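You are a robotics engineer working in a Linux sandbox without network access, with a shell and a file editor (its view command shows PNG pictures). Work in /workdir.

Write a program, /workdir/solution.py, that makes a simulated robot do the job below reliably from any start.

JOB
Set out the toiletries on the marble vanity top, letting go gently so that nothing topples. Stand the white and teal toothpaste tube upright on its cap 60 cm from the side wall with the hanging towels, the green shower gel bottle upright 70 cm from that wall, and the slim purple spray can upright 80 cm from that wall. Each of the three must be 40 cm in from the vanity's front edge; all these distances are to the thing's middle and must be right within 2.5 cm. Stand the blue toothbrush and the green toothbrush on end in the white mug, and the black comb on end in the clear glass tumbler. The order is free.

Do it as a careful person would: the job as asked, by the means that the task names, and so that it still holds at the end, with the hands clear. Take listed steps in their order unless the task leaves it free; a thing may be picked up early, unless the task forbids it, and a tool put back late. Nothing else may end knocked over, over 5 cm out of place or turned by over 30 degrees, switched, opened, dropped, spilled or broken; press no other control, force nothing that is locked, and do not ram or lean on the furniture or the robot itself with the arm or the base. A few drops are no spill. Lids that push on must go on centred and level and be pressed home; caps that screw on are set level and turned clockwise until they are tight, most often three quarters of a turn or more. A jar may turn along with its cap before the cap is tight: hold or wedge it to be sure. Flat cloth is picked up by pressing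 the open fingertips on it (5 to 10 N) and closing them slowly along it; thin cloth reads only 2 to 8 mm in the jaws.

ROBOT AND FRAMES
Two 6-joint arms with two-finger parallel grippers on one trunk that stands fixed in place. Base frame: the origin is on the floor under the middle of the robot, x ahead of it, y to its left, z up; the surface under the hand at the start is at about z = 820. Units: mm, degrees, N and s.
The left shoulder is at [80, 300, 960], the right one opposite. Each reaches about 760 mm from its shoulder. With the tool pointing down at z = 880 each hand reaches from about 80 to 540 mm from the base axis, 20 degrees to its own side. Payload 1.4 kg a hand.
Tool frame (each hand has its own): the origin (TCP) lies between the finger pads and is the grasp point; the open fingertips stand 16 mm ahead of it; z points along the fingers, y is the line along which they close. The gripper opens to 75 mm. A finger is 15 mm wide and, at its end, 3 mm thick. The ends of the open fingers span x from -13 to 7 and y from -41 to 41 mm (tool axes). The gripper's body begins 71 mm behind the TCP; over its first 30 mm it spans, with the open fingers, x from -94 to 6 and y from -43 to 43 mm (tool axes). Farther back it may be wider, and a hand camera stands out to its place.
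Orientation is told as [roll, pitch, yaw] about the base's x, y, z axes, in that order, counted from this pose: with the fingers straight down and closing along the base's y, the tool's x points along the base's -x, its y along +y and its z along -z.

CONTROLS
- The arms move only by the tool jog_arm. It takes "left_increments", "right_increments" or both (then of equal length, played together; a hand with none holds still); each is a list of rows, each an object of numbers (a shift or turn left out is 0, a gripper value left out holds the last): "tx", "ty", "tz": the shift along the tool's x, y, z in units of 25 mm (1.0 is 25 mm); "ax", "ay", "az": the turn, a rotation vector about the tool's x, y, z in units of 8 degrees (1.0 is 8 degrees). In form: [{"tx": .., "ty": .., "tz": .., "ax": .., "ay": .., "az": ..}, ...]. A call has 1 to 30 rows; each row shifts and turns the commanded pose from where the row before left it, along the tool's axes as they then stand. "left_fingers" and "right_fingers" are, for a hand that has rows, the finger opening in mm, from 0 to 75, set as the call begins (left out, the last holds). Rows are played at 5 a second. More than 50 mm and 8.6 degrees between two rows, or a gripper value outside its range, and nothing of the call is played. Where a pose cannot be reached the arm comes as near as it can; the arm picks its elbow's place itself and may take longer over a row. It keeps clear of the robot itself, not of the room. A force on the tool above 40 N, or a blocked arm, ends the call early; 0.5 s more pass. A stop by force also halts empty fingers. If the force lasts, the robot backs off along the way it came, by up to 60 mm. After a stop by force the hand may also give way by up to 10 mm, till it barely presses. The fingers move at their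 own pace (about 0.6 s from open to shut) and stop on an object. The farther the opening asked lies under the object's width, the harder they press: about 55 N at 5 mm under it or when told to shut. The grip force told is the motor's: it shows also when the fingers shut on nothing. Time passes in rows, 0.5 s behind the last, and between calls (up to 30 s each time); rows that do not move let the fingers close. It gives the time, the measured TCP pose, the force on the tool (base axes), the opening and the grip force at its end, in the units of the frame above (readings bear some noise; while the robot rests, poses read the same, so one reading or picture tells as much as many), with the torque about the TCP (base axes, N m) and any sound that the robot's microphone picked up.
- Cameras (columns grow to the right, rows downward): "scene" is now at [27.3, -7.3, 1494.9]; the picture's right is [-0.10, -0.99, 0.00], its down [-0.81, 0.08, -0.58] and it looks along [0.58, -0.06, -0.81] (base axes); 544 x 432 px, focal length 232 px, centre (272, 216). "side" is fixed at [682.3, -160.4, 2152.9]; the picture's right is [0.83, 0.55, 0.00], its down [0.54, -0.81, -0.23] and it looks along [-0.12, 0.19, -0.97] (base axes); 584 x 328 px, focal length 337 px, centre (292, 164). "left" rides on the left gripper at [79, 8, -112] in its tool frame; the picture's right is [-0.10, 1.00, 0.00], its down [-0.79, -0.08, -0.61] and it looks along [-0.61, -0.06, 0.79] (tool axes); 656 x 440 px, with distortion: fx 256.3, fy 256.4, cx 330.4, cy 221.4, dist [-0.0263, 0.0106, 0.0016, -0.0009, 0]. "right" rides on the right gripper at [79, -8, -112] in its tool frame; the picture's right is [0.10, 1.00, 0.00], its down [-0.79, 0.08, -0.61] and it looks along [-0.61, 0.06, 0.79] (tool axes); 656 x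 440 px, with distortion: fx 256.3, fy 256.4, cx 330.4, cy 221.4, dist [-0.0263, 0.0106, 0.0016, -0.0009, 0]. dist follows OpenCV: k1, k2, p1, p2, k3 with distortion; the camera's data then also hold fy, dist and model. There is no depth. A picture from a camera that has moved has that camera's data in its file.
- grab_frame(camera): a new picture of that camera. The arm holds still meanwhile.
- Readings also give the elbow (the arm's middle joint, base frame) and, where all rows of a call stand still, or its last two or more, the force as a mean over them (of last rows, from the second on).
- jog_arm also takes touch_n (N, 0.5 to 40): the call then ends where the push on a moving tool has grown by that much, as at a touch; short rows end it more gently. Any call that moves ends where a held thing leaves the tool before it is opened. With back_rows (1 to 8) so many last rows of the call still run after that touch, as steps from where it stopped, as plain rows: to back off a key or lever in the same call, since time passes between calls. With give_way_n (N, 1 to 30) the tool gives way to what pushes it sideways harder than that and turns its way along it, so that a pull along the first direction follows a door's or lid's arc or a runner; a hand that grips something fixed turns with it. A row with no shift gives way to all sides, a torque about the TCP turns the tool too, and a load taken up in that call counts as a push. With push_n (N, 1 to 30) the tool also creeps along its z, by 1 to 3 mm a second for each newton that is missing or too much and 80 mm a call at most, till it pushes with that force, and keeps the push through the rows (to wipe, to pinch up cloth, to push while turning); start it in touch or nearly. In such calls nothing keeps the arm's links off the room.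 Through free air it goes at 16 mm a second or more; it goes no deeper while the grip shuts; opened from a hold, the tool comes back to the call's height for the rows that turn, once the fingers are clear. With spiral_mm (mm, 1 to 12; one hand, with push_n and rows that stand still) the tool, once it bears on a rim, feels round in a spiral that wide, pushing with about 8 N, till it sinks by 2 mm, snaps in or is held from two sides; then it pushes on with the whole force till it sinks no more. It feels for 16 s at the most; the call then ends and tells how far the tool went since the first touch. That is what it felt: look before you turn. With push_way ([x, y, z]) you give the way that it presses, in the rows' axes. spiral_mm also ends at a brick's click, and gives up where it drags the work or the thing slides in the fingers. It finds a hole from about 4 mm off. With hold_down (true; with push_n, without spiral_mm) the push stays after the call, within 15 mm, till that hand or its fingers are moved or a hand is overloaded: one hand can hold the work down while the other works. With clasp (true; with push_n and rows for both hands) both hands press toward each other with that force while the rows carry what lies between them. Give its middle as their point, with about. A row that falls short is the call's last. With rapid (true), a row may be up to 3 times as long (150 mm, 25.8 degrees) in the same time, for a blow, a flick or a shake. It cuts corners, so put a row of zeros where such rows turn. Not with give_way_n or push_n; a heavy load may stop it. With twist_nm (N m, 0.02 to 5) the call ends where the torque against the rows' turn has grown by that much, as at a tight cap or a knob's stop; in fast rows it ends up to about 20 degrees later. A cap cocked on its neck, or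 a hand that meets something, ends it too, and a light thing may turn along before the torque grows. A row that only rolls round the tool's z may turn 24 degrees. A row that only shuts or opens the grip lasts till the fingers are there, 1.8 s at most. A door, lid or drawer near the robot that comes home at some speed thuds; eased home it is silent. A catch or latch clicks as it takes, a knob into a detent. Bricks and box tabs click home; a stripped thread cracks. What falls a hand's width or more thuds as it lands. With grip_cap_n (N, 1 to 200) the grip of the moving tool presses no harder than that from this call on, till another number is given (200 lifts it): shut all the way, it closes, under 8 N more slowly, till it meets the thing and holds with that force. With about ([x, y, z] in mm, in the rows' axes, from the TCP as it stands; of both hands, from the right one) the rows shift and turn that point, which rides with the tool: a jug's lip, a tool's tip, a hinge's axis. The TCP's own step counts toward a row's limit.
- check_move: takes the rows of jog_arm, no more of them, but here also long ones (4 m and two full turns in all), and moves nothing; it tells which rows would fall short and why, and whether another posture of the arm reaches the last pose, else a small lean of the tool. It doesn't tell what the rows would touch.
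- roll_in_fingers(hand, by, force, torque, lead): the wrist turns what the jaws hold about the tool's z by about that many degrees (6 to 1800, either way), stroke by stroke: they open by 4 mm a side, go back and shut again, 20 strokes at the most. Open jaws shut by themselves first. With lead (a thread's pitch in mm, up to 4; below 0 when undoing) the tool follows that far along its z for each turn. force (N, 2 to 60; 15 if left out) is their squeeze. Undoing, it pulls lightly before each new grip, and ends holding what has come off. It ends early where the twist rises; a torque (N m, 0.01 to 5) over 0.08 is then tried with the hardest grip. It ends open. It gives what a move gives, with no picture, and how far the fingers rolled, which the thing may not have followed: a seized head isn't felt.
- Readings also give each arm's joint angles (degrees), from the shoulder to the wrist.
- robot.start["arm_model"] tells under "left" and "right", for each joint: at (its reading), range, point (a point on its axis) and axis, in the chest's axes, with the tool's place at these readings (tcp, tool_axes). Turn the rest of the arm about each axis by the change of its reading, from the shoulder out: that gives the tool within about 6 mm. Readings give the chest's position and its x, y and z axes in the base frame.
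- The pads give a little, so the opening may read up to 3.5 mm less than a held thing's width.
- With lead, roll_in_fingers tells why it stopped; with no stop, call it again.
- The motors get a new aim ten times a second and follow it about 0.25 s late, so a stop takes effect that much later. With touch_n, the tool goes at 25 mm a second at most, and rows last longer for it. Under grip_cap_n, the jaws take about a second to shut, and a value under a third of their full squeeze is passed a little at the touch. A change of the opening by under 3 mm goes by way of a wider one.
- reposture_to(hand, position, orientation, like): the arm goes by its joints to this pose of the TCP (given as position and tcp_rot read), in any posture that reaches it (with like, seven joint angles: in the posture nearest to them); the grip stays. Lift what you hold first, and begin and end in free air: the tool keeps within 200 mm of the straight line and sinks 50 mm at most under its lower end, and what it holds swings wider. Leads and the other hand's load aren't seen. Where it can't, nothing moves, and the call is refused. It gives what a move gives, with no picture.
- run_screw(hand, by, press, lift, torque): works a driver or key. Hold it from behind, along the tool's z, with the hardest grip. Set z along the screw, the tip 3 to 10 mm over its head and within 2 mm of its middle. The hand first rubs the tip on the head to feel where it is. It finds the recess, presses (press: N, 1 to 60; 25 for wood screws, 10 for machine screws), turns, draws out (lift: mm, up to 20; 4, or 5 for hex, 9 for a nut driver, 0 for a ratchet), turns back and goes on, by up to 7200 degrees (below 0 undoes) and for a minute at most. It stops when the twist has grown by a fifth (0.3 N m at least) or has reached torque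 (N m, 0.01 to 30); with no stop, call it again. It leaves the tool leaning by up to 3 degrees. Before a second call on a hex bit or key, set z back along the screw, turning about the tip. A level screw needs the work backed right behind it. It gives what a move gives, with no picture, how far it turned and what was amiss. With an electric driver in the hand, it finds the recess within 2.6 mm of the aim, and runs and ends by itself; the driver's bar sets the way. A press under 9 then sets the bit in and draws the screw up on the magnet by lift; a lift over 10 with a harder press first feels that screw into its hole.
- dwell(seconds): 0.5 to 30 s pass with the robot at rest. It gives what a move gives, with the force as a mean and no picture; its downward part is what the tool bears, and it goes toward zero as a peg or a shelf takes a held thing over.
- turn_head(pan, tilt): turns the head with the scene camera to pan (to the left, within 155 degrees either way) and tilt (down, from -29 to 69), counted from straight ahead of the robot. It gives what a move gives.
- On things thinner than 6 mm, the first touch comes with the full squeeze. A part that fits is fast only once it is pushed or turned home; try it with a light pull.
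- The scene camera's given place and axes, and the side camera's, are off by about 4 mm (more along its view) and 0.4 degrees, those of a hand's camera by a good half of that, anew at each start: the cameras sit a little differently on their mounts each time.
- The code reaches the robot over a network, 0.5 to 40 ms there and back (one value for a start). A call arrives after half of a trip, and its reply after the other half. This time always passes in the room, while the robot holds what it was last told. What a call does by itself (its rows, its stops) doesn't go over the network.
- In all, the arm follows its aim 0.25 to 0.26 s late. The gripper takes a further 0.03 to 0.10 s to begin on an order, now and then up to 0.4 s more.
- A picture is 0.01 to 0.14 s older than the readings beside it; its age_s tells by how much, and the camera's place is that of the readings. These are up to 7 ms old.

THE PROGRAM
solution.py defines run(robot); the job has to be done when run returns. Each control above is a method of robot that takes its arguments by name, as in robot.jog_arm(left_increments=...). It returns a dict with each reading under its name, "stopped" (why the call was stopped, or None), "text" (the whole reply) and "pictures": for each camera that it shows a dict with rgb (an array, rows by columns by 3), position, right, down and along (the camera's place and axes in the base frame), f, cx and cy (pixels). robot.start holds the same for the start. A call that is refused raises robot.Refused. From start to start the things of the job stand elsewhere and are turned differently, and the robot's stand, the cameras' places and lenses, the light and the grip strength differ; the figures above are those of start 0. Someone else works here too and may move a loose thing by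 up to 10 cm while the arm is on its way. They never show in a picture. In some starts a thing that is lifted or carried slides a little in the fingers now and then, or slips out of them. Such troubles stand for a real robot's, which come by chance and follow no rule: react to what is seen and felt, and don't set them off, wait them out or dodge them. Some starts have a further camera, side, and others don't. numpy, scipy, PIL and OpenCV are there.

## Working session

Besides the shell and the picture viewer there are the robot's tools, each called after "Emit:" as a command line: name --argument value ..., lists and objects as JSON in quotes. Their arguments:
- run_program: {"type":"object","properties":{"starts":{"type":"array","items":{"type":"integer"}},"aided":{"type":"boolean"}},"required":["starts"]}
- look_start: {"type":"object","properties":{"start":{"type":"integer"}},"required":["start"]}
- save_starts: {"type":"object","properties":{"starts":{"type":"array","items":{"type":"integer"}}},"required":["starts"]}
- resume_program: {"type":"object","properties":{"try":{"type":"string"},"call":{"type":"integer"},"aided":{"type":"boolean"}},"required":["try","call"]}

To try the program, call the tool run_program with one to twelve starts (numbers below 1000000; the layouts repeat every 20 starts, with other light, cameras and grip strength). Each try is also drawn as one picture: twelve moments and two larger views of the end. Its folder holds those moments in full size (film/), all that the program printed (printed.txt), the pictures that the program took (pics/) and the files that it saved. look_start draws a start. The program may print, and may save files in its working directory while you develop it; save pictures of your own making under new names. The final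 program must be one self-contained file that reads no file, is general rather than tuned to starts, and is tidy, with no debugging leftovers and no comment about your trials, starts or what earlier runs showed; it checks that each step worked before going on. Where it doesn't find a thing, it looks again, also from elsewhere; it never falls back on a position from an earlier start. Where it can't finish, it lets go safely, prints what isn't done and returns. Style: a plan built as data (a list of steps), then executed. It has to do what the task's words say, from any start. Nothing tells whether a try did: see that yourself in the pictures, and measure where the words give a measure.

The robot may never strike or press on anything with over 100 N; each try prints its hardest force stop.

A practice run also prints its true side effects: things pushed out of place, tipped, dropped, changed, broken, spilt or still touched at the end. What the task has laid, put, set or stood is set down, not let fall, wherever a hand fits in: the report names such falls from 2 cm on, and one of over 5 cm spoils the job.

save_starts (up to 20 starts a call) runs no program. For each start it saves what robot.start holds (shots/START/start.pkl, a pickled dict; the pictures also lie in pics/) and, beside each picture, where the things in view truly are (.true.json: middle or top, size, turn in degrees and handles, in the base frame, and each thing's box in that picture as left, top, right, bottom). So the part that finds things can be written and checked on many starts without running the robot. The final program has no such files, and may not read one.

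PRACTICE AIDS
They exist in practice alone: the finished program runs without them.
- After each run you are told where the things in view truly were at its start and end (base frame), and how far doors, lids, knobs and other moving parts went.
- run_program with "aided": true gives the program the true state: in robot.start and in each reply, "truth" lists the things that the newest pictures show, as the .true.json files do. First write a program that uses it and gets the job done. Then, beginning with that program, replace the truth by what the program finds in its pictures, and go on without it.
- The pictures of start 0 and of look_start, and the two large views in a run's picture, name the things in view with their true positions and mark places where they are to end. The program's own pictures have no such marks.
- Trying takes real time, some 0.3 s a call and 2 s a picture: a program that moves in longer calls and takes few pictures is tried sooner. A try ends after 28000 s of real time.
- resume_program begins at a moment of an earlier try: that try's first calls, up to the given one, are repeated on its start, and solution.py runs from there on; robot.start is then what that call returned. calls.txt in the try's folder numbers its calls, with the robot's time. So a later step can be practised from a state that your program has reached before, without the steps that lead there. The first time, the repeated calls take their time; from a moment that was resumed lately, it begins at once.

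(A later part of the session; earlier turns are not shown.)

```bash
cd /workdir; cat src/c_view.py src/d_calib.py src/e_world.py
```

```text
# ---------------------------------------------------------------- pictures

def camera_pose(picture):
    pose = shift(*picture["position"])
    pose[:3, :3] = Rotation.from_matrix(np.column_stack([picture[k] for k in ("right", "down", "along")])).as_matrix()
    return pose


def ramp(values, none, full):
    return np.clip((values - none) / (full - none), 0, 1)


def widened(image, slack):
    """Spreads an image's peaks by slack pixels, fading toward the rim."""
    if not slack:
        return image
    return cv2.GaussianBlur(cv2.dilate(image, np.ones((slack // 2 * 2 + 1,) * 2)), (0, 0), slack / 2)


class View:
    """A picture, freed of distortion, with the camera's pose and the pixels that the robot hides."""

    def __init__(self, picture, arm=None):
        self.arm = arm
        self.focal = np.array([picture["f"], picture.get("fy", picture["f"])])
        self.centre = np.array([picture["cx"], picture["cy"]]) - 0.5
        self.rgb = np.asarray(picture["rgb"], np.uint8)
        if "dist" in picture:
            lens = np.array([[self.focal[0], 0, self.centre[0]], [0, self.focal[1], self.centre[1]], [0, 0, 1]])
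            maps = cv2.initUndistortRectifyMap(lens, np.array(picture["dist"], float), None, lens,
                                               self.rgb.shape[1::-1], cv2.CV_32FC1)
            self.rgb = cv2.remap(self.rgb, *maps, cv2.INTER_CUBIC, borderMode=cv2.BORDER_REPLICATE)
        self.read_pose = camera_pose(picture)
        self.pose = self.read_pose
        self.free = np.zeros(self.rgb.shape[:2], np.float32)
        self.free[3:-3, 3:-3] = 1
        self.maps = {}

    def project(self, points):
        """Pixels and depths of points in the base frame."""
        local = (points - place_of(self.pose)) @ self.pose[:3, :3]
        depth = local[..., 2]
        pixels = local[..., :2] / np.maximum(depth, 1e-3)[..., None] * self.focal + self.centre
        return np.clip(pixels, -3e4, 3e4), depth

    def projector(self, poses):
        """A function that gives pixels and depths of points x, y, z in each pose's frame, with a row for each pose."""
        lens = np.array([[self.focal[0], 0, self.centre[0]], [0, self.focal[1], self.centre[1]], [0, 0, 1]])
        matrix = np.moveaxis(np.float32(lens @ inverse(self.pose)[:3] @ poses), 0, -1)[..., None].copy()

        def project(x, y, z):
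            u, v, depth = (row[0] * x + row[1] * y + (row[2] * z + row[3]) for row in matrix)
            scale = 1 / np.maximum(depth, 10)
            return np.stack([u * scale, v * scale], -1), depth
        return project

    def rays(self, pixels):
        """Directions of pixels, in the camera's axes."""
        flat = (pixels - self.centre) / self.focal
        return np.concatenate([flat, np.ones_like(flat[..., :1])], -1)

    def at_height(self, pixels, height):
        """Where the pixels' rays meet a level plane."""
        rays = self.rays(pixels) @ self.pose[:3, :3].T
        return place_of(self.pose) + rays * ((height - self.pose[2, 3]) / np.minimum(rays[..., 2], -1e-3))[..., None]

    @staticmethod
    def sample(image, pixels, blending=cv2.INTER_LINEAR):
        flat = np.asarray(pixels, np.float32).reshape(-1, 2)
        padded = np.concatenate([flat, np.zeros((-len(flat) % 1024, 2), np.float32)]).reshape(-1, 1024, 2)
        values = cv2.remap(image, padded, None, blending)
        return values.reshape((-1,) + image.shape[2:])[:len(flat)].reshape(pixels.shape[:-1] + image.shape[2:])

    def blank(self, mask, corners, margin):
        """Clears the outline of a convex body in a mask."""
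        pixels, depth = self.project(corners)
        if (depth > 15).sum() > 2:
            outline = cv2.convexHull(pixels[depth > 15].round().astype(np.int32))
            cv2.fillConvexPoly(mask, outline, 0)
            cv2.polylines(mask, [outline], True, 0, 2 * margin + 1)

    def hide_robot(self, arms):
        ball = np.vstack([np.eye(3) * 1.1, np.eye(3) * -1.1, block(*[(-0.62, 0.62)] * 3)])
        for arm in arms:
            if arm is self.arm:
                tool = self.pose @ inverse(arm.mount)
                for part in (*both_fingers(FINGER, arm.opening), PALM):
                    self.blank(self.free, carry(tool, part), 5)
            else:
                for a, b, radius in arm.links(arm.pose):
                    self.blank(self.free, np.vstack([a + radius * ball, b + radius * ball]), 2)

    def straight_edges(self):
        """Long straight edges: the normals of their planes of sight (camera axes) and their lengths."""
        found = cv2.createLineSegmentDetector().detect(cv2.cvtColor(self.rgb, cv2.COLOR_RGB2GRAY))[0]
        ends = np.zeros((0, 2, 2)) if found is None else found.reshape(-1, 2, 2).astype(float)
        length = np.linalg.norm(ends[:, 0] - ends[:, 1], axis=1)
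        keep = (length > 28) & (self.sample(self.free, ends.mean(1)) > 0.99)
        normals = np.cross(self.rays(ends[keep, 0]), self.rays(ends[keep, 1]))
        return normals / np.linalg.norm(normals, axis=1, keepdims=True), length[keep]

    def edges(self, slack):
        """For each of eight directions, how clear an edge lies across it within slack pixels: 128 to 255."""
        if ("edges", slack) not in self.maps:
            image = cv2.GaussianBlur(np.log(self.rgb + np.float32(25)), (0, 0), 0.7)
            dx, dy = (cv2.Sobel(image, -1, *order, scale=1 / 8) for order in ((1, 0), (0, 1)))
            xx, xy, yy = (cv2.GaussianBlur(product.mean(2), (0, 0), 0.7) for product in (dx * dx, dx * dy, dy * dy))
            grain = 2.5 * np.sqrt(np.median(xx + yy)) + 0.006
            layers = []
            for angle in np.arange(8) * np.pi / 8:
                across = (xx - yy) * np.float32(np.cos(2 * angle)) + 2 * xy * np.float32(np.sin(2 * angle))
                across = np.sqrt(np.maximum(across - 0.55 * (xx + yy), 0) / 0.45)
                layer = across / (across + grain)
                layers.append(widened(layer, slack) - cv2.GaussianBlur(layer, (0, 0), 3 + 2 * slack))
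            self.maps["edges", slack] = np.uint8(128.5 + 127 * np.array(layers))
        return self.maps["edges", slack]

    def edge_along(self, pixels, ahead, slack):
        """How clear an edge runs from each pixel toward the one ahead of it: 0 to 1."""
        edges, way = self.edges(slack), ahead - pixels
        layer = np.rint(np.arctan2(way[..., 0], -way[..., 1]) * np.float32(8 / np.pi)).astype(np.int8) & 7
        stacked = pixels.copy()
        stacked[..., 1] += layer * np.float32(edges.shape[1])
        return self.sample(edges.reshape(-1, edges.shape[2]), stacked) * np.float32(1 / 127) - np.float32(128 / 127)

    def speckle(self):
        """How finely mottled the picture is round each pixel: 0 to 1."""
        if "speckle" not in self.maps:
            grey = cv2.GaussianBlur(np.log(self.rgb.mean(2, dtype=np.float32) + 25), (0, 0), 0.6)
            least = np.sqrt(np.maximum(cv2.cornerMinEigenVal(grey, 5), 0))
            self.maps["speckle"] = least / (least + 3 * np.median(least) + 0.008)
        return self.maps["speckle"]

    def tint(self, colour):
        """How surely each pixel has a colour, judged against the room's greys: 0 to 1."""
        if colour not in self.maps:
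            rgb = cv2.GaussianBlur(self.rgb.astype(np.float32), (0, 0), 0.6) + 1
            grey = rgb[rgb.mean(2) > np.percentile(rgb, 60)]
            rgb /= np.median(grey / grey.mean(1, keepdims=True), axis=0)
            hue, saturation, value = np.moveaxis(cv2.cvtColor(rgb, cv2.COLOR_RGB2HSV), -1, 0)
            if colour == "black":
                sure = ramp(value / np.percentile(value, 92), 0.6, 0.4) * ramp(saturation, 0.45, 0.3)
            else:
                sure = ramp(np.abs(wrapped(hue - HUES[colour])), 26, 14) * ramp(saturation * value / (value + 25), 0.1, 0.25)
            self.maps[colour] = sure.astype(np.float32)
        return self.maps[colour]
# ---------------------------------------------------------------- measuring the robot and the room

JOINT_SPREAD = np.array([0.6, 0.35, 0.45, 1.5, 2.0, 3.0])    # likely errors of the joints' readings
MOUNT_SPREAD = 0.25                                           # likely error of a camera's mount


def square_up(views, poses_with, spread):
    """The errors that best align the views' straight edges with the room's three axes.

    poses_with gives the views' camera poses for a vector of errors; spread is each error's likely size.
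    """
    edges = [view.straight_edges() for view in views]
    owner = np.concatenate([np.full(len(length), i) for i, (_, length) in enumerate(edges)])
    normals, length = (np.concatenate(part) for part in zip(*edges))

    def misfit(errors, slack):
        skew = np.einsum("nij,nj->ni", poses_with(errors)[owner, :3, :3], normals)
        skew = skew[np.arange(len(skew)), np.abs(skew).argmin(1)] / np.hypot(slack, 0.3 / length)
        return np.concatenate([np.sign(skew) * np.sqrt(np.log1p(skew**2) * np.minimum(length, 200) / 100), errors / spread])

    errors = np.zeros(len(spread))
    for slack in (0.04, 0.015, 0.005, 0.002):
        errors = least_squares(misfit, errors, args=(slack,), x_scale=spread, xtol=1e-4).x
    return errors


def calibrate_arm(arm, views):
    tools = np.array([view.read_pose for view in views]) @ inverse(arm.mount)

    def poses_with(errors):
        arm.set_errors(errors[:6], SAG + errors[6])
        arm.mount_error = twist(errors[7:])
        return arm.true_from_read(tools) @ arm.mount @ arm.mount_error

    errors = square_up(views, poses_with, np.r_[JOINT_SPREAD, 0.02, [MOUNT_SPREAD] * 3])
    for view, pose in zip(views, poses_with(errors)):
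        view.pose = pose


def calibrate_head(views):
    """The turn of the head camera on its mount."""
    read = np.array([view.read_pose for view in views])
    error = twist(square_up(views, lambda errors: read @ twist(errors), np.full(3, 2 * MOUNT_SPREAD)))
    for view in views:
        view.pose = view.read_pose @ error
    return error


def find_edge(views, axis, inward, between, along):
    """Where the bright top ends, across the given base axis; None where no view shows it.

    inward is the sign of the way from the edge onto the top. The edge is sought between two values,
    over the stretch along it.
    """
    across = np.arange(*between, 1.0)
    stations = np.linspace(*along, 40)
    points = np.full((len(across), len(stations), 3), TOP)
    points[..., axis], points[..., 1 - axis] = across[:, None], stations
    found = []
    for view in views:
        pixels, depth = view.project(points)
        way = view.project(points + inward * np.eye(3)[axis])[0] - pixels
        edge = view.project(points + np.eye(3)[1 - axis])[0] - pixels
        normal = edge[..., ::-1] * (1, -1) / (np.linalg.norm(edge, axis=-1, keepdims=True) + 1e-9)
        scale = (normal * way).sum(-1)
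        normal *= np.sign(scale)[..., None]
        grey = cv2.GaussianBlur(view.rgb.mean(2, dtype=np.float32), (0, 0), 0.7)
        inner, outer, top = (view.sample(grey, pixels + reach * normal) for reach in (1.2, -1.2, 4))
        seen = (view.sample(view.free, pixels) > 0.99) & (depth > 50)
        step = np.where(seen & (top > 0.7 * np.percentile(grey, 95)), np.clip((inner - outer) / (top + 1), -0.4, 0.4), 0)
        strength = step.sum(1) / np.maximum(seen.sum(1), 15)
        best = strength.argmax()
        if strength[best] > 0.06:
            peak = (strength > 0.8 * strength[best]) & (np.abs(across - across[best]) < 20)
            place = across[peak].mean()
            slope = abs(place - view.pose[axis, 3]) / (view.pose[2, 3] - TOP)
            error = np.hypot((9 if view.arm else 4) * np.hypot(1, slope), 1.0 / np.abs(scale[best, seen[best]]).mean())
            found.append((place, error**-2))
    if not found:
        return None
    places, weights = np.transpose(found)
    agree = np.abs(places[:, None] - places) < 25
    chosen = agree[(agree @ np.sqrt(weights)).argmax()]
    return np.average(places[chosen], weights=weights[chosen])


# ---------------------------------------------------------------- room to move

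FAR_ENOUGH = 30.0       # greater gaps are not told apart
FREELY = 100.0          # the allowance for what is meant to be touched


def gap_to_capsule(points, a, b, radius):
    way = np.asarray(b - a)[..., None, :]
    points = points - a[..., None, :]
    share = np.clip((points * way).sum(-1) / ((way * way).sum(-1) + 1e-9), 0, 1)
    return np.linalg.norm(points - share[..., None] * way, axis=-1) - radius


def gap_to_thing(points, name, pose):
    """Distance of points from a thing, whose section is taken as a box with rounded corners."""
    shape = SHAPES[name]
    x, y, z = np.moveaxis((points - place_of(pose)) @ pose[:3, :3], -1, 0)
    half_width, half_depth = shape.section(z)
    rounding = np.minimum(half_width, half_depth) * (0.6 if shape.boxy else 1)
    x, y = np.abs(x) - half_width + rounding, np.abs(y) - half_depth + rounding
    side = np.hypot(np.maximum(x, 0), np.maximum(y, 0)) - rounding
    end = np.abs(z - shape.height / 2) - shape.height / 2
    return np.hypot(np.maximum(side, 0), np.maximum(end, 0)) + np.minimum(np.maximum(side, end), 0)


def surface_of(name, spacing=22.0):
    """Points round a thing's sides, in its own frame."""
    shape = SHAPES[name]
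    height, around = grid(np.linspace(0, shape.height, int(shape.height / spacing) + 2), np.arange(8) * np.pi / 4)
    a, b = shape.section(height)
    return np.stack([a * np.cos(around), b * np.sin(around), height], -1)


@dataclass
class World:
    """What is known of the vanity, and where the things on it are."""
    front: float
    left_wall: float
    right_wall: float
    things: dict = field(default_factory=dict)

    @property
    def corners(self):
        """Of the top: the near right one and the far left one."""
        return np.array([self.front + 5, self.right_wall + 30]), np.array([self.front + 600, self.left_wall - 30])

    def with_thing(self, name, pose):
        """The world with a thing at a new pose; what stands in a cup goes with it."""
        along = {inner: moved(self.things[inner], place_of(pose) - place_of(self.things[name])) for inner in self.contents(name)}
        return replace(self, things={**self.things, **along, name: pose})

    def without(self, *names):
        return replace(self, things={name: pose for name, pose in self.things.items() if name not in names})

    def cup_of(self, name):
        """The name of the cup in which a thing stands, or None."""
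        pose = self.things.get(name)
        if pose is not None and not SHAPES[name].stands and stands(pose):
            for cup, at in self.things.items():
                if SHAPES[cup].floor and distance(pose, at) < SHAPES[cup].half[0] + 5:
                    return cup
        return None

    def contents(self, cup):
        return [name for name in self.things if cup and self.cup_of(name) == cup]

    def spot(self, step):
        return np.array([self.front + step.from_edge, self.left_wall - step.from_wall, TOP])

    def gaps(self, arm, tools, opening, held=None, meeting=None, others=()):
        """The gaps between the arm and what is round it: a row for each tool pose, a column for each obstacle.

        held gives points on what the hand holds, in the tool's frame. meeting names what the fingers and
        these points may touch, with the mm to add to their gaps from it. others are capsules to keep clear of.
        """
        meeting = meeting or {}
        shoulder, elbow, wrist = np.moveaxis(arm.chain(arm.joints_for(tools))[1], -2, 0)
        tips = np.vstack([*both_fingers(FINGER_POINTS, opening), *([] if held is None else [held])])
        hand = carry(tools, np.vstack([tips, HAND_POINTS]))
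        motors = carry(tools, np.array([(-44, 0, -130), -TCP_FROM_WRIST]))
        forearm = wrist[:, None] + np.linspace(0, 1, 5)[:, None] * (elbow - wrist)[:, None]
        points = np.concatenate([hand, motors, forearm], 1)
        radius = np.concatenate([np.zeros(hand.shape[1]), [32, 38, 45, 38, 38, 38, 55]])
        x, y, z = np.moveaxis(points, -1, 0).copy()
        at_tips, body = np.arange(len(radius)) < len(tips), hand[:, len(tips):]
        top = np.maximum(z - TOP, self.front - x) + at_tips * meeting.get("top", 0)
        walls_and_trunk = np.minimum.reduce([self.left_wall - y, y - self.right_wall, np.maximum(x - 150, z - 900)])
        columns = [(top - radius).min(1), (walls_and_trunk - radius).min(1), gap_to_capsule(body, shoulder, elbow, 40).min(1),
                   gap_to_capsule(body, arm.base - 80 * UP, arm.base, 50).min(1)]

        def keep_off(ends, thickness, gap_at, allowance=0):
            low, high = np.min(ends, 0) - thickness, np.max(ends, 0) + thickness
            reach = radius + FAR_ENOUGH
            near = (z < high[2] + reach) & (x > low[0] - reach) & (x < high[0] + reach)
            near &= (y > low[1] - reach) & (y < high[1] + reach)
            rows, parts = near.nonzero()
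            columns.append(np.full(len(tools), FAR_ENOUGH))
            np.minimum.at(columns[-1], rows, gap_at(points[near]) + allowance * at_tips[parts] - radius[parts])

        handle = {"handle": handle_of(self.things["mug"])} if "mug" in self.things else {}
        for name, pose in (self.things | handle).items():
            keep_off(carry(pose, np.outer((0, SHAPES[name].height), UP)), SHAPES[name].half.max(),
                     lambda near: gap_to_thing(near, name, pose), meeting.get(name, 0))
        for a, b, thickness in others:
            keep_off([a, b], thickness, lambda near: gap_to_capsule(near, a, b, thickness))
        return np.minimum(np.column_stack(columns), FAR_ENOUGH)

    def clearance(self, arm, tools, opening, **around):
        """For each tool pose, the least of its gaps; far below 0 if it is out of reach."""
        leeway = arm.leeway(tools)
        result = np.minimum(leeway, 0) - 100
        if (leeway > 0).any():
            result[leeway > 0] = self.gaps(arm, tools[leeway > 0], opening, **around).min(1)
        return result


def find_path(world, arm, start, end, opening, upright, **around):
    """Poses that lead from start to end by straight, clear ways, or None. A load stays over the top if it can."""
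    nodes = [start, end]
    for pose in (start, end):
        swing = arm.swing_to(place_of(pose))
        inward = -turn("z", swing)[:3, 0]
        for back, height, aside in itertools.product((0, 70, 150, 240), (0, 50, 130, 230), (0, -110, 110)):
            via = moved(pose, back * inward + height * UP + aside * np.cross(UP, inward))
            now = arm.swing_to(place_of(via))
            if not aside:
                nodes.append(via)
            if upright:
                nodes.append(shift(*place_of(via)) @ turn("z", now - bearing(pose[:3, 2])) @ moved(pose, -place_of(pose)))
            elif height > 50:
                nodes.extend(shift(*place_of(via)) @ pointing(now, pitch) for pitch in (20, 55))

    def gaps_at(tools):
        return np.column_stack([FAR_ENOUGH + 20 * np.minimum(arm.leeway(tools), 0), world.gaps(arm, tools, opening, **around)])

    nodes = np.array(nodes)
    gaps = gaps_at(nodes)
    over_top = around["held"] is None or nodes[:, 0, 3] > world.front + 40
    for margin, allowed in ((22, over_top), (10, over_top), (6, True)):
        keep = (gaps.min(1) > margin) & allowed | (np.arange(len(nodes)) < 2)
        path = shortest_path(nodes[keep], gaps[keep], margin, gaps_at)
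        if path is not None:
            return path
    return None


def shortest_path(nodes, gaps, margin, gaps_at):
    """A* from the first node to the second. A way keeps the margin, but from what is nearer than that to its ends."""
    cosine = (np.einsum("aij,bij->ab", nodes[:, :3, :3], nodes[:, :3, :3]) - 1) / 2
    length = distance(nodes[:, None], nodes[None]) + 1.5 * np.degrees(np.arccos(np.clip(cosine, -1, 1)))
    queue, paths = [(0.0, 0.0, 0, None)], {}
    for _ in range(2500):
        if not queue:
            break
        _, cost, node, parent = heapq.heappop(queue)
        if node in paths:
            continue
        if parent is not None:
            shares = np.linspace(0, 1, int(length[parent, node] / 18) + 3)[1:-1]
            widening = 0.15 * length[parent, node] * shares[:, None] - 3
            needed = np.minimum(margin, np.minimum(gaps[parent] + widening, gaps[node] + widening[::-1]))
            if (gaps_at(blend(nodes[parent], nodes[node], shares)) < needed).any():
                continue
        paths[node] = [] if parent is None else paths[parent] + [nodes[node]]
        if node == 1:
            return paths[node]
        for other in set(range(len(nodes))) - set(paths):
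            so_far = cost + length[node, other] + 40
            heapq.heappush(queue, (so_far + 1.3 * length[other, 1], so_far, other, node))
    return None
```

```bash
cd /workdir; cat src/f_fit.py src/f_z_eyes.py
```

```text
# ---------------------------------------------------------------- fitting shapes to pictures

LEAST_QUALITY = 0.11    # below this a find is not believed


@cache
def stations_of(name):
    """Heights along a thing, with its section, the section's slope and the share of colour there."""
    shape = SHAPES[name]
    count = int(np.clip(shape.height / 9, 6, 20))
    heights = (np.arange(count) + 0.5) * shape.height / count
    slope = np.subtract(shape.section(heights + 4), shape.section(heights - 4)) / 8
    paint = sum((share * (heights > low) * (heights <= high) for low, high, share in shape.paint), np.zeros(count))
    return [np.float32(values) for values in (heights, shape.section(heights), slope, paint)]


@cache
def rings_of(name):
    """Points on a thing's end faces and circles: place, tangent, end (-1, 1, or 0 if always seen), length."""
    shape = SHAPES[name]
    rings = [(0.0, *shape.section(0), -1), (shape.height, *shape.section(shape.height), 1)]
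    rings = [ring for ring in rings if ring[0] not in dict(shape.rings)] + [(z, r, r, 0) for z, r in shape.rings]
    parts = []
    for z, a, b, end in rings:
        angle = np.linspace(0, 2 * np.pi, int(np.clip(max(a, b) / 8, 1, 12)) * 4 + 1) + np.pi / 4 * (a < 10)
        power = 0.5 if shape.boxy else 1
        x, y = (size * np.sign(wave) * np.abs(wave)**power for size, wave in ((a, np.cos(angle)), (b, np.sin(angle))))
        corners = np.stack([x, y, np.full_like(x, z)], -1)
        chord = np.diff(corners, axis=0)
        length = np.linalg.norm(chord, axis=1)
        parts.append(((corners[1:] + corners[:-1]) / 2 * (1.01, 1.01, 1), chord / length[:, None], np.full(len(chord), end), length))
    return [np.float32(np.concatenate(column).T) for column in zip(*parts)]


class Sight:
    """A view, with what is in front of the thing sought blanked out."""

    def __init__(self, view, things):
        self.view = view
        self.limit = np.where(view.free > 0.5, np.float32(1e4), np.float32(0))
        for name, pose in things.items():
            if name not in ("basin", "tumbler"):
                skin = carry(pose, surface_of(name))
                self.hide(skin, view.project(middle_of(name, pose))[1] + SHAPES[name].half.max())
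                if SHAPES[name].floor:
                    self.hide(skin, view.project(skin)[1].min(), but=skin[-8:])

    def hide(self, corners, depth, but=None):
        """Blanks what lies deeper than depth within a body's outline, but not within another's."""
        clear, shut = np.ones((2, *self.limit.shape), np.uint8)
        self.view.blank(clear, corners, 1)
        if but is not None:
            self.view.blank(shut, but, 0)
        np.minimum(self.limit, np.float32(depth), out=self.limit, where=(clear == 0) & (shut == 1))

    def ignore(self, line, width):
        """Blanks a band of so many mm round a line whose edges belong to something else."""
        pixels, depth = self.view.project(line)
        if depth.min() > 25:
            thickness = int(width * self.view.focal[0] / depth.mean()) + 2
            cv2.polylines(self.limit, [(16 * pixels).round().astype(np.int32)], False, 0, thickness, shift=4)

    def takes_in(self, name, poses):
        """Which of a thing's poses lie in the picture at least in part."""
        pixels, depth = self.view.project(middle_of(name, poses))
        size = (SHAPES[name].height / 2 + SHAPES[name].half.max()) * self.view.focal / np.maximum(depth, 1)[:, None]
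        return (depth > 25) & (np.abs(pixels - self.view.centre) < self.view.centre + size).all(1)

    def shows(self, pixels, depth):
        return (depth > 25) & (depth < self.view.sample(self.limit, pixels, cv2.INTER_NEAREST))

    def tinted(self, colour, points):
        """Above 0 where a point shows near a patch of the colour, below 0 where it shows elsewhere."""
        pixels, depth = self.view.project(points)
        return self.shows(pixels, depth) * (self.view.sample(widened(self.view.tint(colour), 4), pixels) - 0.15)

    def evidence(self, name, poses, slack=0):
        """For each pose: how well the picture bears the thing out (1 at best), and the share of it in view."""
        view, shape = self.view, SHAPES[name]
        heights, half, slope, paint = stations_of(name)
        project = view.projector(poses)
        eye = np.einsum("nji,nj->ni", poses[:, :3, :3], place_of(view.pose) - place_of(poses)).astype(np.float32)
        toward_x, toward_y = eye[:, :1] / half[0], eye[:, 1:2] / half[1]
        spread = np.arccos(np.minimum(1 / (np.hypot(toward_x, toward_y) + 1e-6), 1))
        angle = np.arctan2(toward_y, toward_x) + spread * np.float32([-1, 1, -0.5, 0, 0.5])[:, None, None]
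        cos, sin = np.cos(angle), np.sin(angle)
        skin, skin_depth = project(cos * half[0], sin * half[1], heights)
        skin_seen = self.shows(skin, skin_depth)
        ahead = project(cos[:2] * (half[0] + slope[0]), sin[:2] * (half[1] + slope[1]), heights + 1)[0]

        ring, tangent, end, length = rings_of(name)
        to_eye = eye.T[..., None] - ring[:, None]
        on_outline = (end == 0) | ((to_eye[2] * end > 0) != (to_eye[0] * tangent[1] > to_eye[1] * tangent[0]))
        rim, rim_depth = project(*ring)
        spacing, rim_weight = shape.height / len(heights), on_outline * length
        side_weight, rim_seen = skin_seen[:2] * spacing, rim_weight * self.shows(rim, rim_depth)
        whole = 2 * shape.height + rim_weight.sum(1)
        score = 2 * ((side_weight * view.edge_along(skin[:2], ahead, slack)).sum((0, 2))
                     + (rim_seen * view.edge_along(rim, project(*(ring + tangent))[0], slack)).sum(1)) / whole
        share = (side_weight.sum((0, 2)) + rim_seen.sum(1)) / whole
        if not shape.colour:
            return score, share

        across = skin[:2] - skin[1::-1]
        beside = skin[:2] + across * (0.1 + (2.5 + slack) / (np.hypot(across[..., :1], across[..., 1:]) + 0.5))
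        tint, paint, seen = view.tint(shape.colour), paint / paint.sum(), skin_seen[2:]
        within = (seen * view.sample(tint, skin[2:])).mean(0)
        without = (seen[::2] * view.sample(tint, beside)).max(0)
        match = (1.4 * within - 0.8 * without - 0.4 * seen.mean(0)) @ paint - within @ ((paint == 0) * min(paint.max() / 2, 0.07))
        for height, way in shape.borders:
            half_width, half_depth = shape.section(height)
            at = np.abs(heights - height).argmin()
            x, y = cos[3, :, at, None] * np.float32(half_width), sin[3, :, at, None] * np.float32(half_depth)
            steps = np.float32([2, 5, 9, 14]) * way
            inner, depth = project(x, y, height + steps)
            outer = view.sample(tint, project(x, y, height - steps)[0])
            if height in (0, shape.height):
                outer = np.minimum(outer, view.sample(tint, project(-x, -y, height - steps)[0]))
            shown = self.shows(inner, depth).all(1) & self.shows(*project(x, y, height - steps)).all(1)
            match += shown * (np.maximum.accumulate(view.sample(tint, inner), 1) - outer - 0.25).mean(1) * 0.6 / len(shape.borders)
        if shape.bristles:
            tuft = heights > shape.bristles
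            match += 0.5 * (seen[..., tuft] * (view.sample(view.speckle(), skin[2:, :, tuft]) - 0.3)).mean((0, 2))
        return (score + match) / 2, share


def evidence(sights, name, poses, slack=0.0):
    """The evidence and the share in view, summed over sights; slack is in mm."""
    total = np.zeros((2, len(poses)))
    for sight in sights:
        inside = sight.takes_in(name, poses).nonzero()[0]
        for part in (inside[first:first + 1500] for first in range(0, len(inside), 1500)):
            away = np.median(distance(sight.view.pose, poses[inside]))
            pixels = min((0, 2, 4, 8), key=lambda size: abs(size - slack * sight.view.focal[0] / away))
            total[:, part] += sight.evidence(name, poses[part], pixels)
    return total


def climb(merit_of, spread, rounds=6, count=120):
    """The parameters near zero with the greatest merit, found by ever closer random trials."""
    dice = np.random.default_rng(0)
    best, spread = np.zeros(len(spread)), np.array(spread, float)
    for _ in range(rounds):
        trials = best + spread * np.vstack([0 * best, dice.normal(size=(count, len(best)))])
        order = np.argsort(-merit_of(trials))
        best = trials[order[0]]
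        spread = 0.35 * spread + 0.6 * trials[order[:count // 10]].std(0)
    return best


@dataclass
class Find:
    """A pose for a thing, the evidence for it, and how much of the thing the sights show, summed."""
    pose: np.ndarray
    score: float
    seen: float

    @property
    def quality(self):
        return self.score / (self.seen + 0.15)


def judged(sights, name, pose, slack=2.0):
    return Find(pose, *evidence(sights, name, pose[None], slack)[:, 0])


def mark_of(name):
    """The height on a thing at which its colour is surest."""
    low, high, _ = max(SHAPES[name].paint, key=lambda band: band[2], default=(0, 0, 0))
    return (low + high) / 2


def lying(name):
    """The pose of a thing that lies on its side along x, with its mark over the origin."""
    shape = SHAPES[name]
    balance = 0.42 * shape.height
    props = [(low + (high - low) * (balance - a) / (b - a), (low - high) / (b - a))
             for (a, _, low), (b, _, high) in itertools.combinations(shape.profile, 2) if a < balance < b]
    above, slope = max(props)
    pose = shift(z=TOP + above) @ turn("y", 90 + np.degrees(slope)) @ turn("z", 90) @ shift(z=-balance)
    return moved(pose, (balance - mark_of(name), 0, 0))


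def rested(name, pose):
    """The nearest pose in which a thing rests on the top."""
    if stands(pose) and SHAPES[name].stands:
        return shift(*place_of(pose)[:2], TOP) @ turn("z", bearing(pose[:3, 0]))
    return shift(*carry(pose, mark_of(name) * UP[None])[0, :2]) @ turn("z", bearing(pose[:3, 2])) @ lying(name)


def ways_to_rest(name):
    """Poses in which a thing can rest on the top with its mark over the origin."""
    shape, ways = SHAPES[name], []
    if shape.stands:
        ways.append(shift(z=TOP) @ turn("z", np.arange(0, 180, 22.5) if shape.flat and name != "basin" else [0]))
    if shape.grips:
        ways.append(turn("z", np.arange(0, 180 if shape.either_end else 360, 9.0)) @ lying(name))
    return ways


def refine_resting(sights, name, pose, reach=8.0, trust=0.0):
    """Slides and turns a thing on the top until it fits best; with trust, it strays only for good evidence."""
    turning = 3 * (SHAPES[name].flat and name != "basin") if stands(pose) else 1
    pivot, change = carry(pose, mark_of(name) * UP[None])[0], np.zeros(3)

    def varied(changes):
        return shift(*(pivot + changes * (1, 1, 0)).T) @ turn("z", changes[:, 2]) @ moved(pose, -pivot)

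    def merit(changes, slack):
        return evidence(sights, name, varied(changes), slack)[0] - trust * np.log1p((changes / 6)**2).sum(1)

    for slack in (reach / 2, reach / 4):
        change += climb(lambda steps: merit(change + steps, slack), np.array([1.5, 1.5, turning]) * slack, rounds=4, count=70)
    return judged(sights, name, varied(change[None])[0])


def search_top(sights, name, low, high, keep=3):
    """The best distinct poses for a thing resting on the top between two corners, the best first."""
    colour, spacing = SHAPES[name].colour, 20 if name == "basin" else 8 if SHAPES[name].colour else 12
    x, y = grid(np.arange(low[0], high[0], spacing), np.arange(low[1], high[1], spacing))
    trials = []
    for ways in ways_to_rest(name):
        likely = np.arange(len(x))
        if colour:
            marks = np.stack([x, y, np.full_like(x, carry(ways[0], mark_of(name) * UP[None])[0, 2])], -1)
            votes = sum(sight.tinted(colour, marks) for sight in sights)
            likely = np.argsort(-votes)[:min((votes > 0.2).sum(), 160)]
        trials.append((shift(x[likely], y[likely])[:, None] @ ways).reshape(-1, 4, 4))
    trials = np.concatenate(trials)
    if not len(trials):
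        return []
    score = evidence(sights, name, trials, 0.6 * spacing)[0]
    ends = carry(trials, np.outer((0, SHAPES[name].height), UP))
    finds = []
    while len(finds) < keep and score.max() > 0:
        best = score.argmax()
        finds.append(refine_resting(sights, name, trials[best], spacing))
        score[np.linalg.norm(ends - ends[best], axis=-1).max(1) < 45] = 0
    return sorted(finds, key=lambda find: -find.score)


def sights_of(views, world, name):
    return [Sight(view, world.without(name).things) for view in views]


def overlap(name, pose, other, at):
    """Whether two things would take up the same room."""
    def within(name, pose, other, at):
        return gap_to_thing(carry(pose, np.outer(np.linspace(0.2, 0.8, 7) * SHAPES[name].height, UP)), other, at).mean() < 4
    return within(name, pose, other, at) or within(other, at, name, pose)


def free_finds(finds, world, name):
    """The finds that are good enough, and where no other thing is known to be."""
    return [find for find in finds if find.quality > LEAST_QUALITY
            and not any(overlap(name, find.pose, other, at) for other, at in world.without(name).things.items())]


def best_together(choices):
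    """One find or none for each thing, so that no two overlap and the scores add up to the most."""
    if not choices:
        return 0.0, {}
    name, *others = choices
    options = []
    for find in choices[name]:
        left = {other: [rival for rival in choices[other] if not overlap(name, find.pose, other, rival.pose)] for other in others}
        score, chosen = best_together(left)
        options.append((score + find.score, {name: find.pose, **chosen}))
        if all(not choices[other] or left[other] and left[other][0] is choices[other][0] for other in others):
            break
    else:
        options.append(best_together({other: choices[other] for other in others}))
    return max(options, key=lambda option: option[0])


def find_anywhere(views, world, names):
    """Searches the whole top for the named things; gives the poses of those that are found."""
    known, so_far, choices = world.without(*names), world.without(*names), {}
    for name in names:
        finds = search_top(sights_of(views, so_far, name), name, *world.corners)
        choices[name] = free_finds(finds, known, name)
        for find in free_finds(finds, so_far, name)[:1]:
            so_far = so_far.with_thing(name, find.pose)
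    return best_together(choices)[1]


def find_near(views, world, name, guess):
    """Seeks a thing where it should be and as far round as it may have been moved; None if it does not show."""
    world = world.without(*world.contents(name))
    sights, middle = sights_of(views, world, name), middle_of(name, guess)[:2]
    unmoved = refine_resting(sights, name, rested(name, guess), trust=0.03)
    low, high = world.corners
    reach = 120 if SHAPES[name].floor else 170
    finds = search_top(sights, name, np.maximum(middle - reach, low), np.minimum(middle + reach, high), keep=2)
    plain = max(1.2 * unmoved.quality, 2 * LEAST_QUALITY)
    finds = [find for find in finds if find.score > 1.2 * unmoved.score + 0.05 and find.quality > plain]
    return next(iter(free_finds(finds + [unmoved], world, name)), None)


def centred_on(view, world, cup):
    """The view, with its camera shifted a little so that a cup shows just where it is thought to be."""
    pose, sights = world.things[cup], sights_of([view], world.without(*world.contents(cup)), cup)
    toward = middle_of(cup, pose) - place_of(view.pose)
    across = leaning_along(toward)[:3, :2].T

    def merit(shifts):
        return evidence(sights, cup, shift(*(shifts @ across).T) @ pose, 2.0)[0] - 0.02 * np.log1p((shifts / 5)**2).sum(1)

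    trials = np.stack(grid(*[np.arange(-12, 12.1, 1.5)] * 2), -1)
    centred = copy(view)
    centred.pose = moved(view.pose, -trials[merit(trials).argmax()] @ across)
    return centred


def turn_to_handle(views, world):
    """The mug's pose, with x toward its handle; where no handle shows, it is taken to be hidden."""
    poses = world.things["mug"] @ turn("z", np.arange(0, 360, 5))
    sights = [Sight(centred_on(view, world, "mug"), world.things) for view in views]
    score, seen = evidence(sights, "handle", handle_of(poses), 2.0)
    return poses[(score - 0.08 * seen).argmax()]


def find_in_cup(views, world, name, cup, guess):
    """The pose of a thing that stands on a cup's floor and leans on its rim."""
    shape, sights = SHAPES[cup], sights_of([centred_on(view, world, cup) for view in views], world, name)
    floor, half_width = place_of(world.things[cup]) + shape.floor * UP, SHAPES[name].section(2)[0]
    at_floor, at_rim = (np.sqrt((shape.section(z)[0] - 4)**2 - half_width**2) - 2 for z in (shape.floor, shape.height))
    for sight in sights:
        sight.ignore(place_of(world.things[cup] @ turn("z", np.arange(0, 361, 15)) @ shift(shape.half[0] - 2, 0, shape.height)), 4)
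        for other, pose in world.without(name).things.items():
            if not SHAPES[other].stands:
                sight.ignore(carry(pose, np.outer((0, SHAPES[other].height), UP)), 1.4 * SHAPES[other].half[0])

    def leaning(values):
        foot_x, foot_y, toward, inward = values.T
        rim = (at_rim - inward[:, None]) * turn("z", toward)[:, :3, 0] + (shape.height - shape.floor) * UP
        foot = shift(foot_x, foot_y)
        return moved(foot @ leaning_along(rim - place_of(foot)) @ turn("z", toward + 90), floor)

    def merit(values, slack):
        poses = leaning(values)
        unlike = np.linalg.norm(poses[:, :3, 2] - guess[:3, 2], axis=1)
        astray = np.maximum(np.hypot(values[:, 0], values[:, 1]) - at_floor, 0) + values[:, 3]**2 / 25
        return evidence(sights, name, poses, slack)[0] - 0.1 * unlike - 0.05 * astray

    trials = np.stack(grid(np.arange(-28, 29, 7), np.arange(-28, 29, 7), np.arange(0, 360, 7.5), [1]), -1)
    trials = trials[np.argsort(-merit(trials, 4.0))]
    starts = trials[np.sort(np.unique(trials[:, 2] // 30, return_index=True)[1])[:5]]
    bests = np.array([start + climb(lambda steps: merit(start + steps, 2.0), (4, 4, 4, 2), 4, 70) for start in starts])
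    return judged(sights, name, leaning(bests)[merit(bests, 2.0).argmax()])


def find_grip(views, world, name, tool, grip):
    """The grip that the pictures show: a held thing may have slid along itself, or swung between the fingers."""
    sights = sights_of(views, world, name)
    likely = np.array([8.0, 4.0, 4.0, 1.5, 1.0])

    def held(changes):
        slide, swing, deeper, aside, roll = changes.T
        return shift(0, aside, deeper) @ turn("y", swing) @ turn("z", roll) @ inverse(grip) @ shift(z=slide)

    def merit(changes, slack):
        return evidence(sights, name, tool @ held(changes), slack)[0] - 0.05 * np.log1p((changes / likely)**2).sum(1)

    trials = np.stack(grid(np.arange(-54, 37, 6), np.arange(-35, 36, 5), (-8, 0, 8), [0], [0]), -1)
    change = trials[merit(trials, 4.0).argmax()]
    for slack in (3.0, 1.5):
        change = change + climb(lambda steps: merit(change + steps, slack), likely * slack / 5)
    return inverse(held(change[None])[0])
class Eyes:
    """Takes pictures and places them in the base frame."""

    def __init__(self, robot, arms):
        self.robot, self.arms = robot, arms
        self.head_error = np.eye(4)

    def picture(self, camera):
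        """A picture, taken once everything has come to rest."""
        reading = self.robot.dwell(seconds=0.8)
        for arm in self.arms:
            arm.reading = reading
        return self.robot.grab_frame(camera=camera)["pictures"][camera]

    def from_hand(self, arm):
        view = View(self.picture(arm.side), arm)
        view.pose = arm.true_from_read(view.read_pose @ inverse(arm.mount)) @ arm.mount @ arm.mount_error
        view.hide_robot(self.arms)
        return view

    def from_head(self, pan, tilt):
        self.robot.turn_head(pan=float(pan), tilt=float(tilt))
        view = View(self.picture("scene"))
        view.pose = view.read_pose @ self.head_error
        view.hide_robot(self.arms)
        return view

    def from_elsewhere(self, arm, place):
        """Views of a place at which an arm works: from the head, and from the other hand if that faces it."""
        facing = [other for other in self.arms if other is not arm and other.sees(other.pose, place)]
        return [self.from_head(bearing(place), 48), *map(self.from_hand, facing)]
```

```bash
cd /workdir; cat src/g_plan.py; ls runs/021_start202 runs/021_start202/film | head -40; ls runs/021_start202/pics | wc -l
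```

```text
# ---------------------------------------------------------------- planning

STANDOFF = 100.0        # from how far back the hand goes straight in
LIFT = 40.0
ENOUGH_ROOM = 24.0


@dataclass
class Goals:
    """Where a thing may end: choice(world, arm, grip) gives poses, and a penalty for each. cup names the cup that it goes in."""
    choice: object
    cup: str = None
    upright: bool = True

    @property
    def height_to_clear(self):
        return LIFT + (SHAPES[self.cup].height - SHAPES[self.cup].floor if self.cup else 0)


@dataclass
class Transfer:
    """One pick and place: the thing's pose before and after, and the tool's pose in the thing's frame."""
    thing: str
    arm: Arm
    start: np.ndarray
    grip: np.ndarray
    goals: Goals
    goal: np.ndarray
    ease: float             # the merit of the pick alone
    merit: float


def standoff_from(pose):
    return STANDOFF if stands(pose) else STANDOFF / 2


def width_between_fingers(name, grip):
    shape = SHAPES[name]
    half_width, half_depth = shape.section(grip[..., 2, 3])
    across, through = np.abs(grip[..., 0, 1]) * half_width, np.abs(grip[..., 1, 1]) * half_depth
    return 2 * (across + through if shape.boxy else np.hypot(across, through))


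def opening_for(name, grip, cup=None):
    """How far the fingers open round a thing; over a cup there is little room."""
    spare = 16 if cup else 32 if SHAPES[name].stands else 24
    return min(float(np.max(width_between_fingers(name, grip))) + spare, FULLY_OPEN)


def grips_on(name, pose, to_stand, most_cant):
    """Ways to hold a thing, with a penalty and a kind for each. What is to stand is held with the camera toward its foot."""
    shape = SHAPES[name]
    if stands(pose):
        height, dip, heading, short = grid(shape.grips, (8, 14, 22, 32), np.arange(0, 360, 7.5), (0, 8))
        grips = shift(z=height) @ pointing(heading, dip) @ shift(z=3 - short)
        askew = np.abs(wrapped(heading, 90)) * shape.flat
        by_edges = (np.abs(wrapped(heading, 180)) > 45) * shape.flat
        fits = (askew <= 15) & (width_between_fingers(name, grips) < 55) & ((short == 0) | (dip == 8))
        return grips[fits], (0.35 * askew + 8 * by_edges + 0.6 * short)[fits], np.column_stack([height, dip, short])[fits]
    heights = shape.grips if to_stand else np.linspace(0.1, 0.9, 7) * shape.height
    cants = [0] if shape.boxy else np.arange(-most_cant, most_cant + 1, 4)
    height, dip, cant, roll = grid(heights, np.arange(-24, 25, 8), cants, (0,) if to_stand else (0, 180))
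    above_top = pose[2, 3] + pose[2, 2] * height - TOP
    grips = shift(z=height) @ pointing(bearing(-pose[2, :3]) + cant, dip) @ turn("z", roll)
    penalty = 0.2 * np.abs(dip) + 0.025 * cant**2 + 0.002 * (height - 0.45 * shape.height)**2
    return grips @ shift(z=np.minimum(above_top - FINGERTIP, 0)), penalty, np.column_stack([height, dip, roll])


def goals_at(place):
    """Stands a thing at a place, turned in any way, or a little short of it where the arm is at full stretch."""
    def choice(world, arm, grip):
        aside, short = grid(np.arange(-48, 49, 8), (0, 5, 10))
        outward = shift(*place) @ turn("z", arm.swing_to(place))
        return outward @ shift(-short) @ turn("z", aside - bearing(grip[:3, 2])), 1.2 * short
    return Goals(choice)


def goals_as(pose):
    return Goals(lambda world, arm, grip: (pose[None], np.zeros(1)), upright=bool(stands(pose)))


def goals_in(name, cup):
    """Stands a thing on a cup's floor, leaning toward the rim so that it has little way to fall."""
    depth, inside = SHAPES[cup].height - SHAPES[cup].floor, SHAPES[cup].half[0] - 4

    def choice(world, arm, grip):
        feet = [0] + list(18 * np.exp(1j * np.pi / 3 * (np.arange(6) + 0.5))) * bool(world.contents(cup))
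        foot, rim = (values.ravel() for values in np.meshgrid(feet, 21 * np.exp(1j * np.radians([0, -50, 50, -95, 95, 180]))))
        way = np.stack([(rim - foot).real, (rim - foot).imag, np.full(len(foot), depth)], -1)
        leaning = shift(foot.real, foot.imag) @ leaning_along(way) @ turn("z", -bearing(grip[:3, 2]))
        sides = carry(leaning, surface_of(name, 10))
        out = np.hypot(sides[..., 0], sides[..., 1]) + 7 * (sides[..., 2] < 15)
        fits = (np.where(sides[..., 2] < depth, out, 0).max(1) < inside - 3) & (lean_of(leaning) > 8)
        floor = place_of(world.things[cup]) + SHAPES[cup].floor * UP
        headings = arm.swing_to(floor) + np.arange(-75, 76, 15)
        poses = (shift(*floor) @ turn("z", headings)[:, None] @ leaning[fits]).reshape(-1, 4, 4)
        return poses, 0.2 * distance(poses, shift(*floor))
    return Goals(choice, cup)


def goals_for(world, step):
    return goals_in(step.thing, step.cup) if step.cup else goals_at(world.spot(step))


def goals_aside(world, name):
    """Free places for a thing, the nearest first: to stand on, or to lie on turned another way."""
    pose, others = world.things[name], world.without(name).things
    middle = middle_of(name, pose)
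    x, y, angle = grid(world.front + np.array([70, 130, 200]), np.arange(-350, 551, 75),
                       [0] if SHAPES[name].stands else np.arange(-135, 136, 45))
    if SHAPES[name].stands:
        poses = shift(x, y, TOP)
    else:
        poses = shift(x, y, middle[2]) @ turn("z", angle) @ moved(pose, -middle)
    points = carry(poses, surface_of(name))
    room = np.min([gap_to_thing(points, other, at) for other, at in others.items()] + [points[..., 0] - world.front + 20], (0, 2))
    effort = np.hypot(x - middle[0], y - middle[1]) + 0.7 * np.abs(angle)
    chosen = [i for i in np.argsort(effort) if room[i] > 45 and effort[i] > 40]
    return [goals_at(place_of(poses[i])) if SHAPES[name].stands else goals_as(poses[i]) for i in chosen]


def wrist_strain(arm, tools):
    return 0.03 * np.abs(arm.joints_for(tools)[..., 4:]).sum(-1)


class Planner:
    """Chooses the order of the steps, and the arm, the grip and the goal pose for each.

    A bold planner makes do with less room and more slanted grips.
    """

    def __init__(self, arms, bold=False):
        self.arms, self.bold = arms, bold
        self.least_room = 2.0 if bold else 6.0

    def room_along(self, world, arm, ways, opening, **options):
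        """The least clearance along each way, or less where joints near their ends."""
        ways = np.stack(ways, -3)
        others = [link for other in self.arms if other is not arm for link in other.links(other.rest)]
        room = 5 + 2 * arm.leeway(ways).min(-1)
        for tools in np.moveaxis(ways, -3, 0):
            open_yet = room >= self.least_room
            room[open_yet] = np.minimum(room[open_yet], world.clearance(arm, tools[open_yet], opening, others=others, **options))
        return room

    def room_to_take(self, world, arm, name, pose, grips):
        tools = pose @ grips
        ways = [tools @ shift(z=-back) for back in np.linspace(0, standoff_from(pose), 5)] + [moved(tools, LIFT * UP)]
        meeting = {name: FREELY, "top": 0 if stands(pose) else FREELY}
        return self.room_along(world, arm, ways, opening_for(name, grips), meeting=meeting)

    def room_to_put(self, world, arm, name, grip, poses, goals):
        tools, rest = poses @ grip, world.without(name)
        down = [moved(tools, height * UP) for height in np.linspace(0, goals.height_to_clear, 6 if goals.cup else 2)]
        away = [tools @ shift(z=-back) for back in np.linspace(0, standoff_from(poses[0]), 4)]
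        meeting = {"top": FREELY, goals.cup: FREELY} | dict.fromkeys(rest.contents(goals.cup), 20 if self.bold else 8)
        held = carry(inverse(grip), surface_of(name))
        return np.minimum(self.room_along(rest, arm, down, width_between_fingers(name, grip), held=held, meeting=meeting),
                          self.room_along(rest, arm, away, opening_for(name, grip, goals.cup), meeting=meeting))

    def best_goal(self, world, arm, name, grip, goals):
        """The goal pose with the most room and the straightest wrist, and its merit; None if there is none."""
        poses, penalty = goals.choice(world.without(name), arm, grip)
        room = self.room_to_put(world, arm, name, grip, poses, goals) if len(poses) else np.zeros(0)
        if not (room >= self.least_room).any():
            return None
        merit = np.where(room < self.least_room, -np.inf, np.minimum(room, ENOUGH_ROOM) - penalty - wrist_strain(arm, poses @ grip))
        return poses[merit.argmax()], merit.max()

    def transfer(self, world, name, goals):
        """The best way to bring a thing to one of the goals, or None."""
        flips = [np.eye(4)] + [shift(z=SHAPES[name].height) @ turn("y", 180)] * (SHAPES[name].either_end and goals.upright)
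        found = []
        for arm, start in itertools.product(self.arms, world.things[name] @ np.array(flips)):
            grips, penalty, kinds = grips_on(name, start, goals.upright, 12 if goals.upright and not self.bold else 24)
            room = self.room_to_take(world, arm, name, start, grips)
            ease = np.minimum(room, ENOUGH_ROOM) - penalty - wrist_strain(arm, start @ grips)
            tried, enough = set(), len(found) + (3 if goals.cup else 7)
            for i in np.argsort(-ease):
                if room[i] >= self.least_room and tuple(kinds[i]) not in tried and len(found) < enough and len(tried) < 16:
                    tried.add(tuple(kinds[i]))
                    if best := self.best_goal(world, arm, name, grips[i], goals):
                        merit = min(ease[i], best[1]) + 0.3 * (ease[i] + best[1])
                        found.append(Transfer(name, arm, start, grips[i], goals, best[0], ease[i], merit))
        return max(found, key=lambda transfer: transfer.merit, default=None)

    def order(self, world, steps):
        """The transfers for as many of the steps as can be done directly, in the roomiest order."""
        best = {frozenset(): (np.inf, [], world)}
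        for count in range(len(steps)):
            for done, (worst, plan, now) in [item for item in best.items() if len(item[0]) == count]:
                for step in steps:
                    if step not in done and (transfer := self.transfer(now, step.thing, goals_for(now, step))):
                        merit = min(worst, transfer.merit)
                        if merit > best.get(done | {step}, (-np.inf,))[0] + 0.5:
                            best[done | {step}] = merit, plan + [transfer], now.with_thing(step.thing, transfer.goal)
        return max(best.values(), key=lambda entry: (len(entry[1]), entry[0]))[1]

    def detour(self, world, steps, movable, better_than):
        """A transfer that sets a thing aside, or lays it another way, so that one of the steps gets easier; or None."""
        best = None
        choices = [[(name, goals) for goals in goals_aside(world, name)[:24]] for name in movable]
        for name, goals in filter(None, itertools.chain(*itertools.zip_longest(*choices))):
            aside = self.transfer(world, name, goals)
            if aside and aside.ease > better_than:
                after = world.with_thing(name, aside.goal)
                direct = filter(None, (self.transfer(after, step.thing, goals_for(after, step)) for step in steps))
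                ease = max((transfer.ease for transfer in direct), default=-np.inf)
                if min(ease, aside.ease) > better_than:
                    best, better_than = aside, min(ease, aside.ease) + 1
                    if ease > 12:
                        break
        return best

    def next_transfer(self, world, steps):
        """The transfer to do now. The standing things come first, as they crowd the others; then cup by cup."""
        for cup in dict.fromkeys(step.cup for step in steps):
            group = [step for step in steps if step.cup == cup]
            plan = self.order(world, group)
            choice = plan[0] if plan else None
            if not choice or choice.ease < 5:
                hard = [step for step in group if not choice or step.thing == choice.thing]
                choice = self.detour(world, hard, [step.thing for step in group], choice.ease + 6 if choice else -np.inf) or choice
            if choice:
                return choice
        return None
runs/021_start202:
calls.txt
film
film.png
pics
printed.txt
solution.py

runs/021_start202/film:
00_0s.png
01_34s.png
02_102s.png
03_158s.png
04_222s.png
05_307s.png
06_408s.png
07_462s.png
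08_555s.png
09_615s.png
10_688s.png
11_707s.png
202
```

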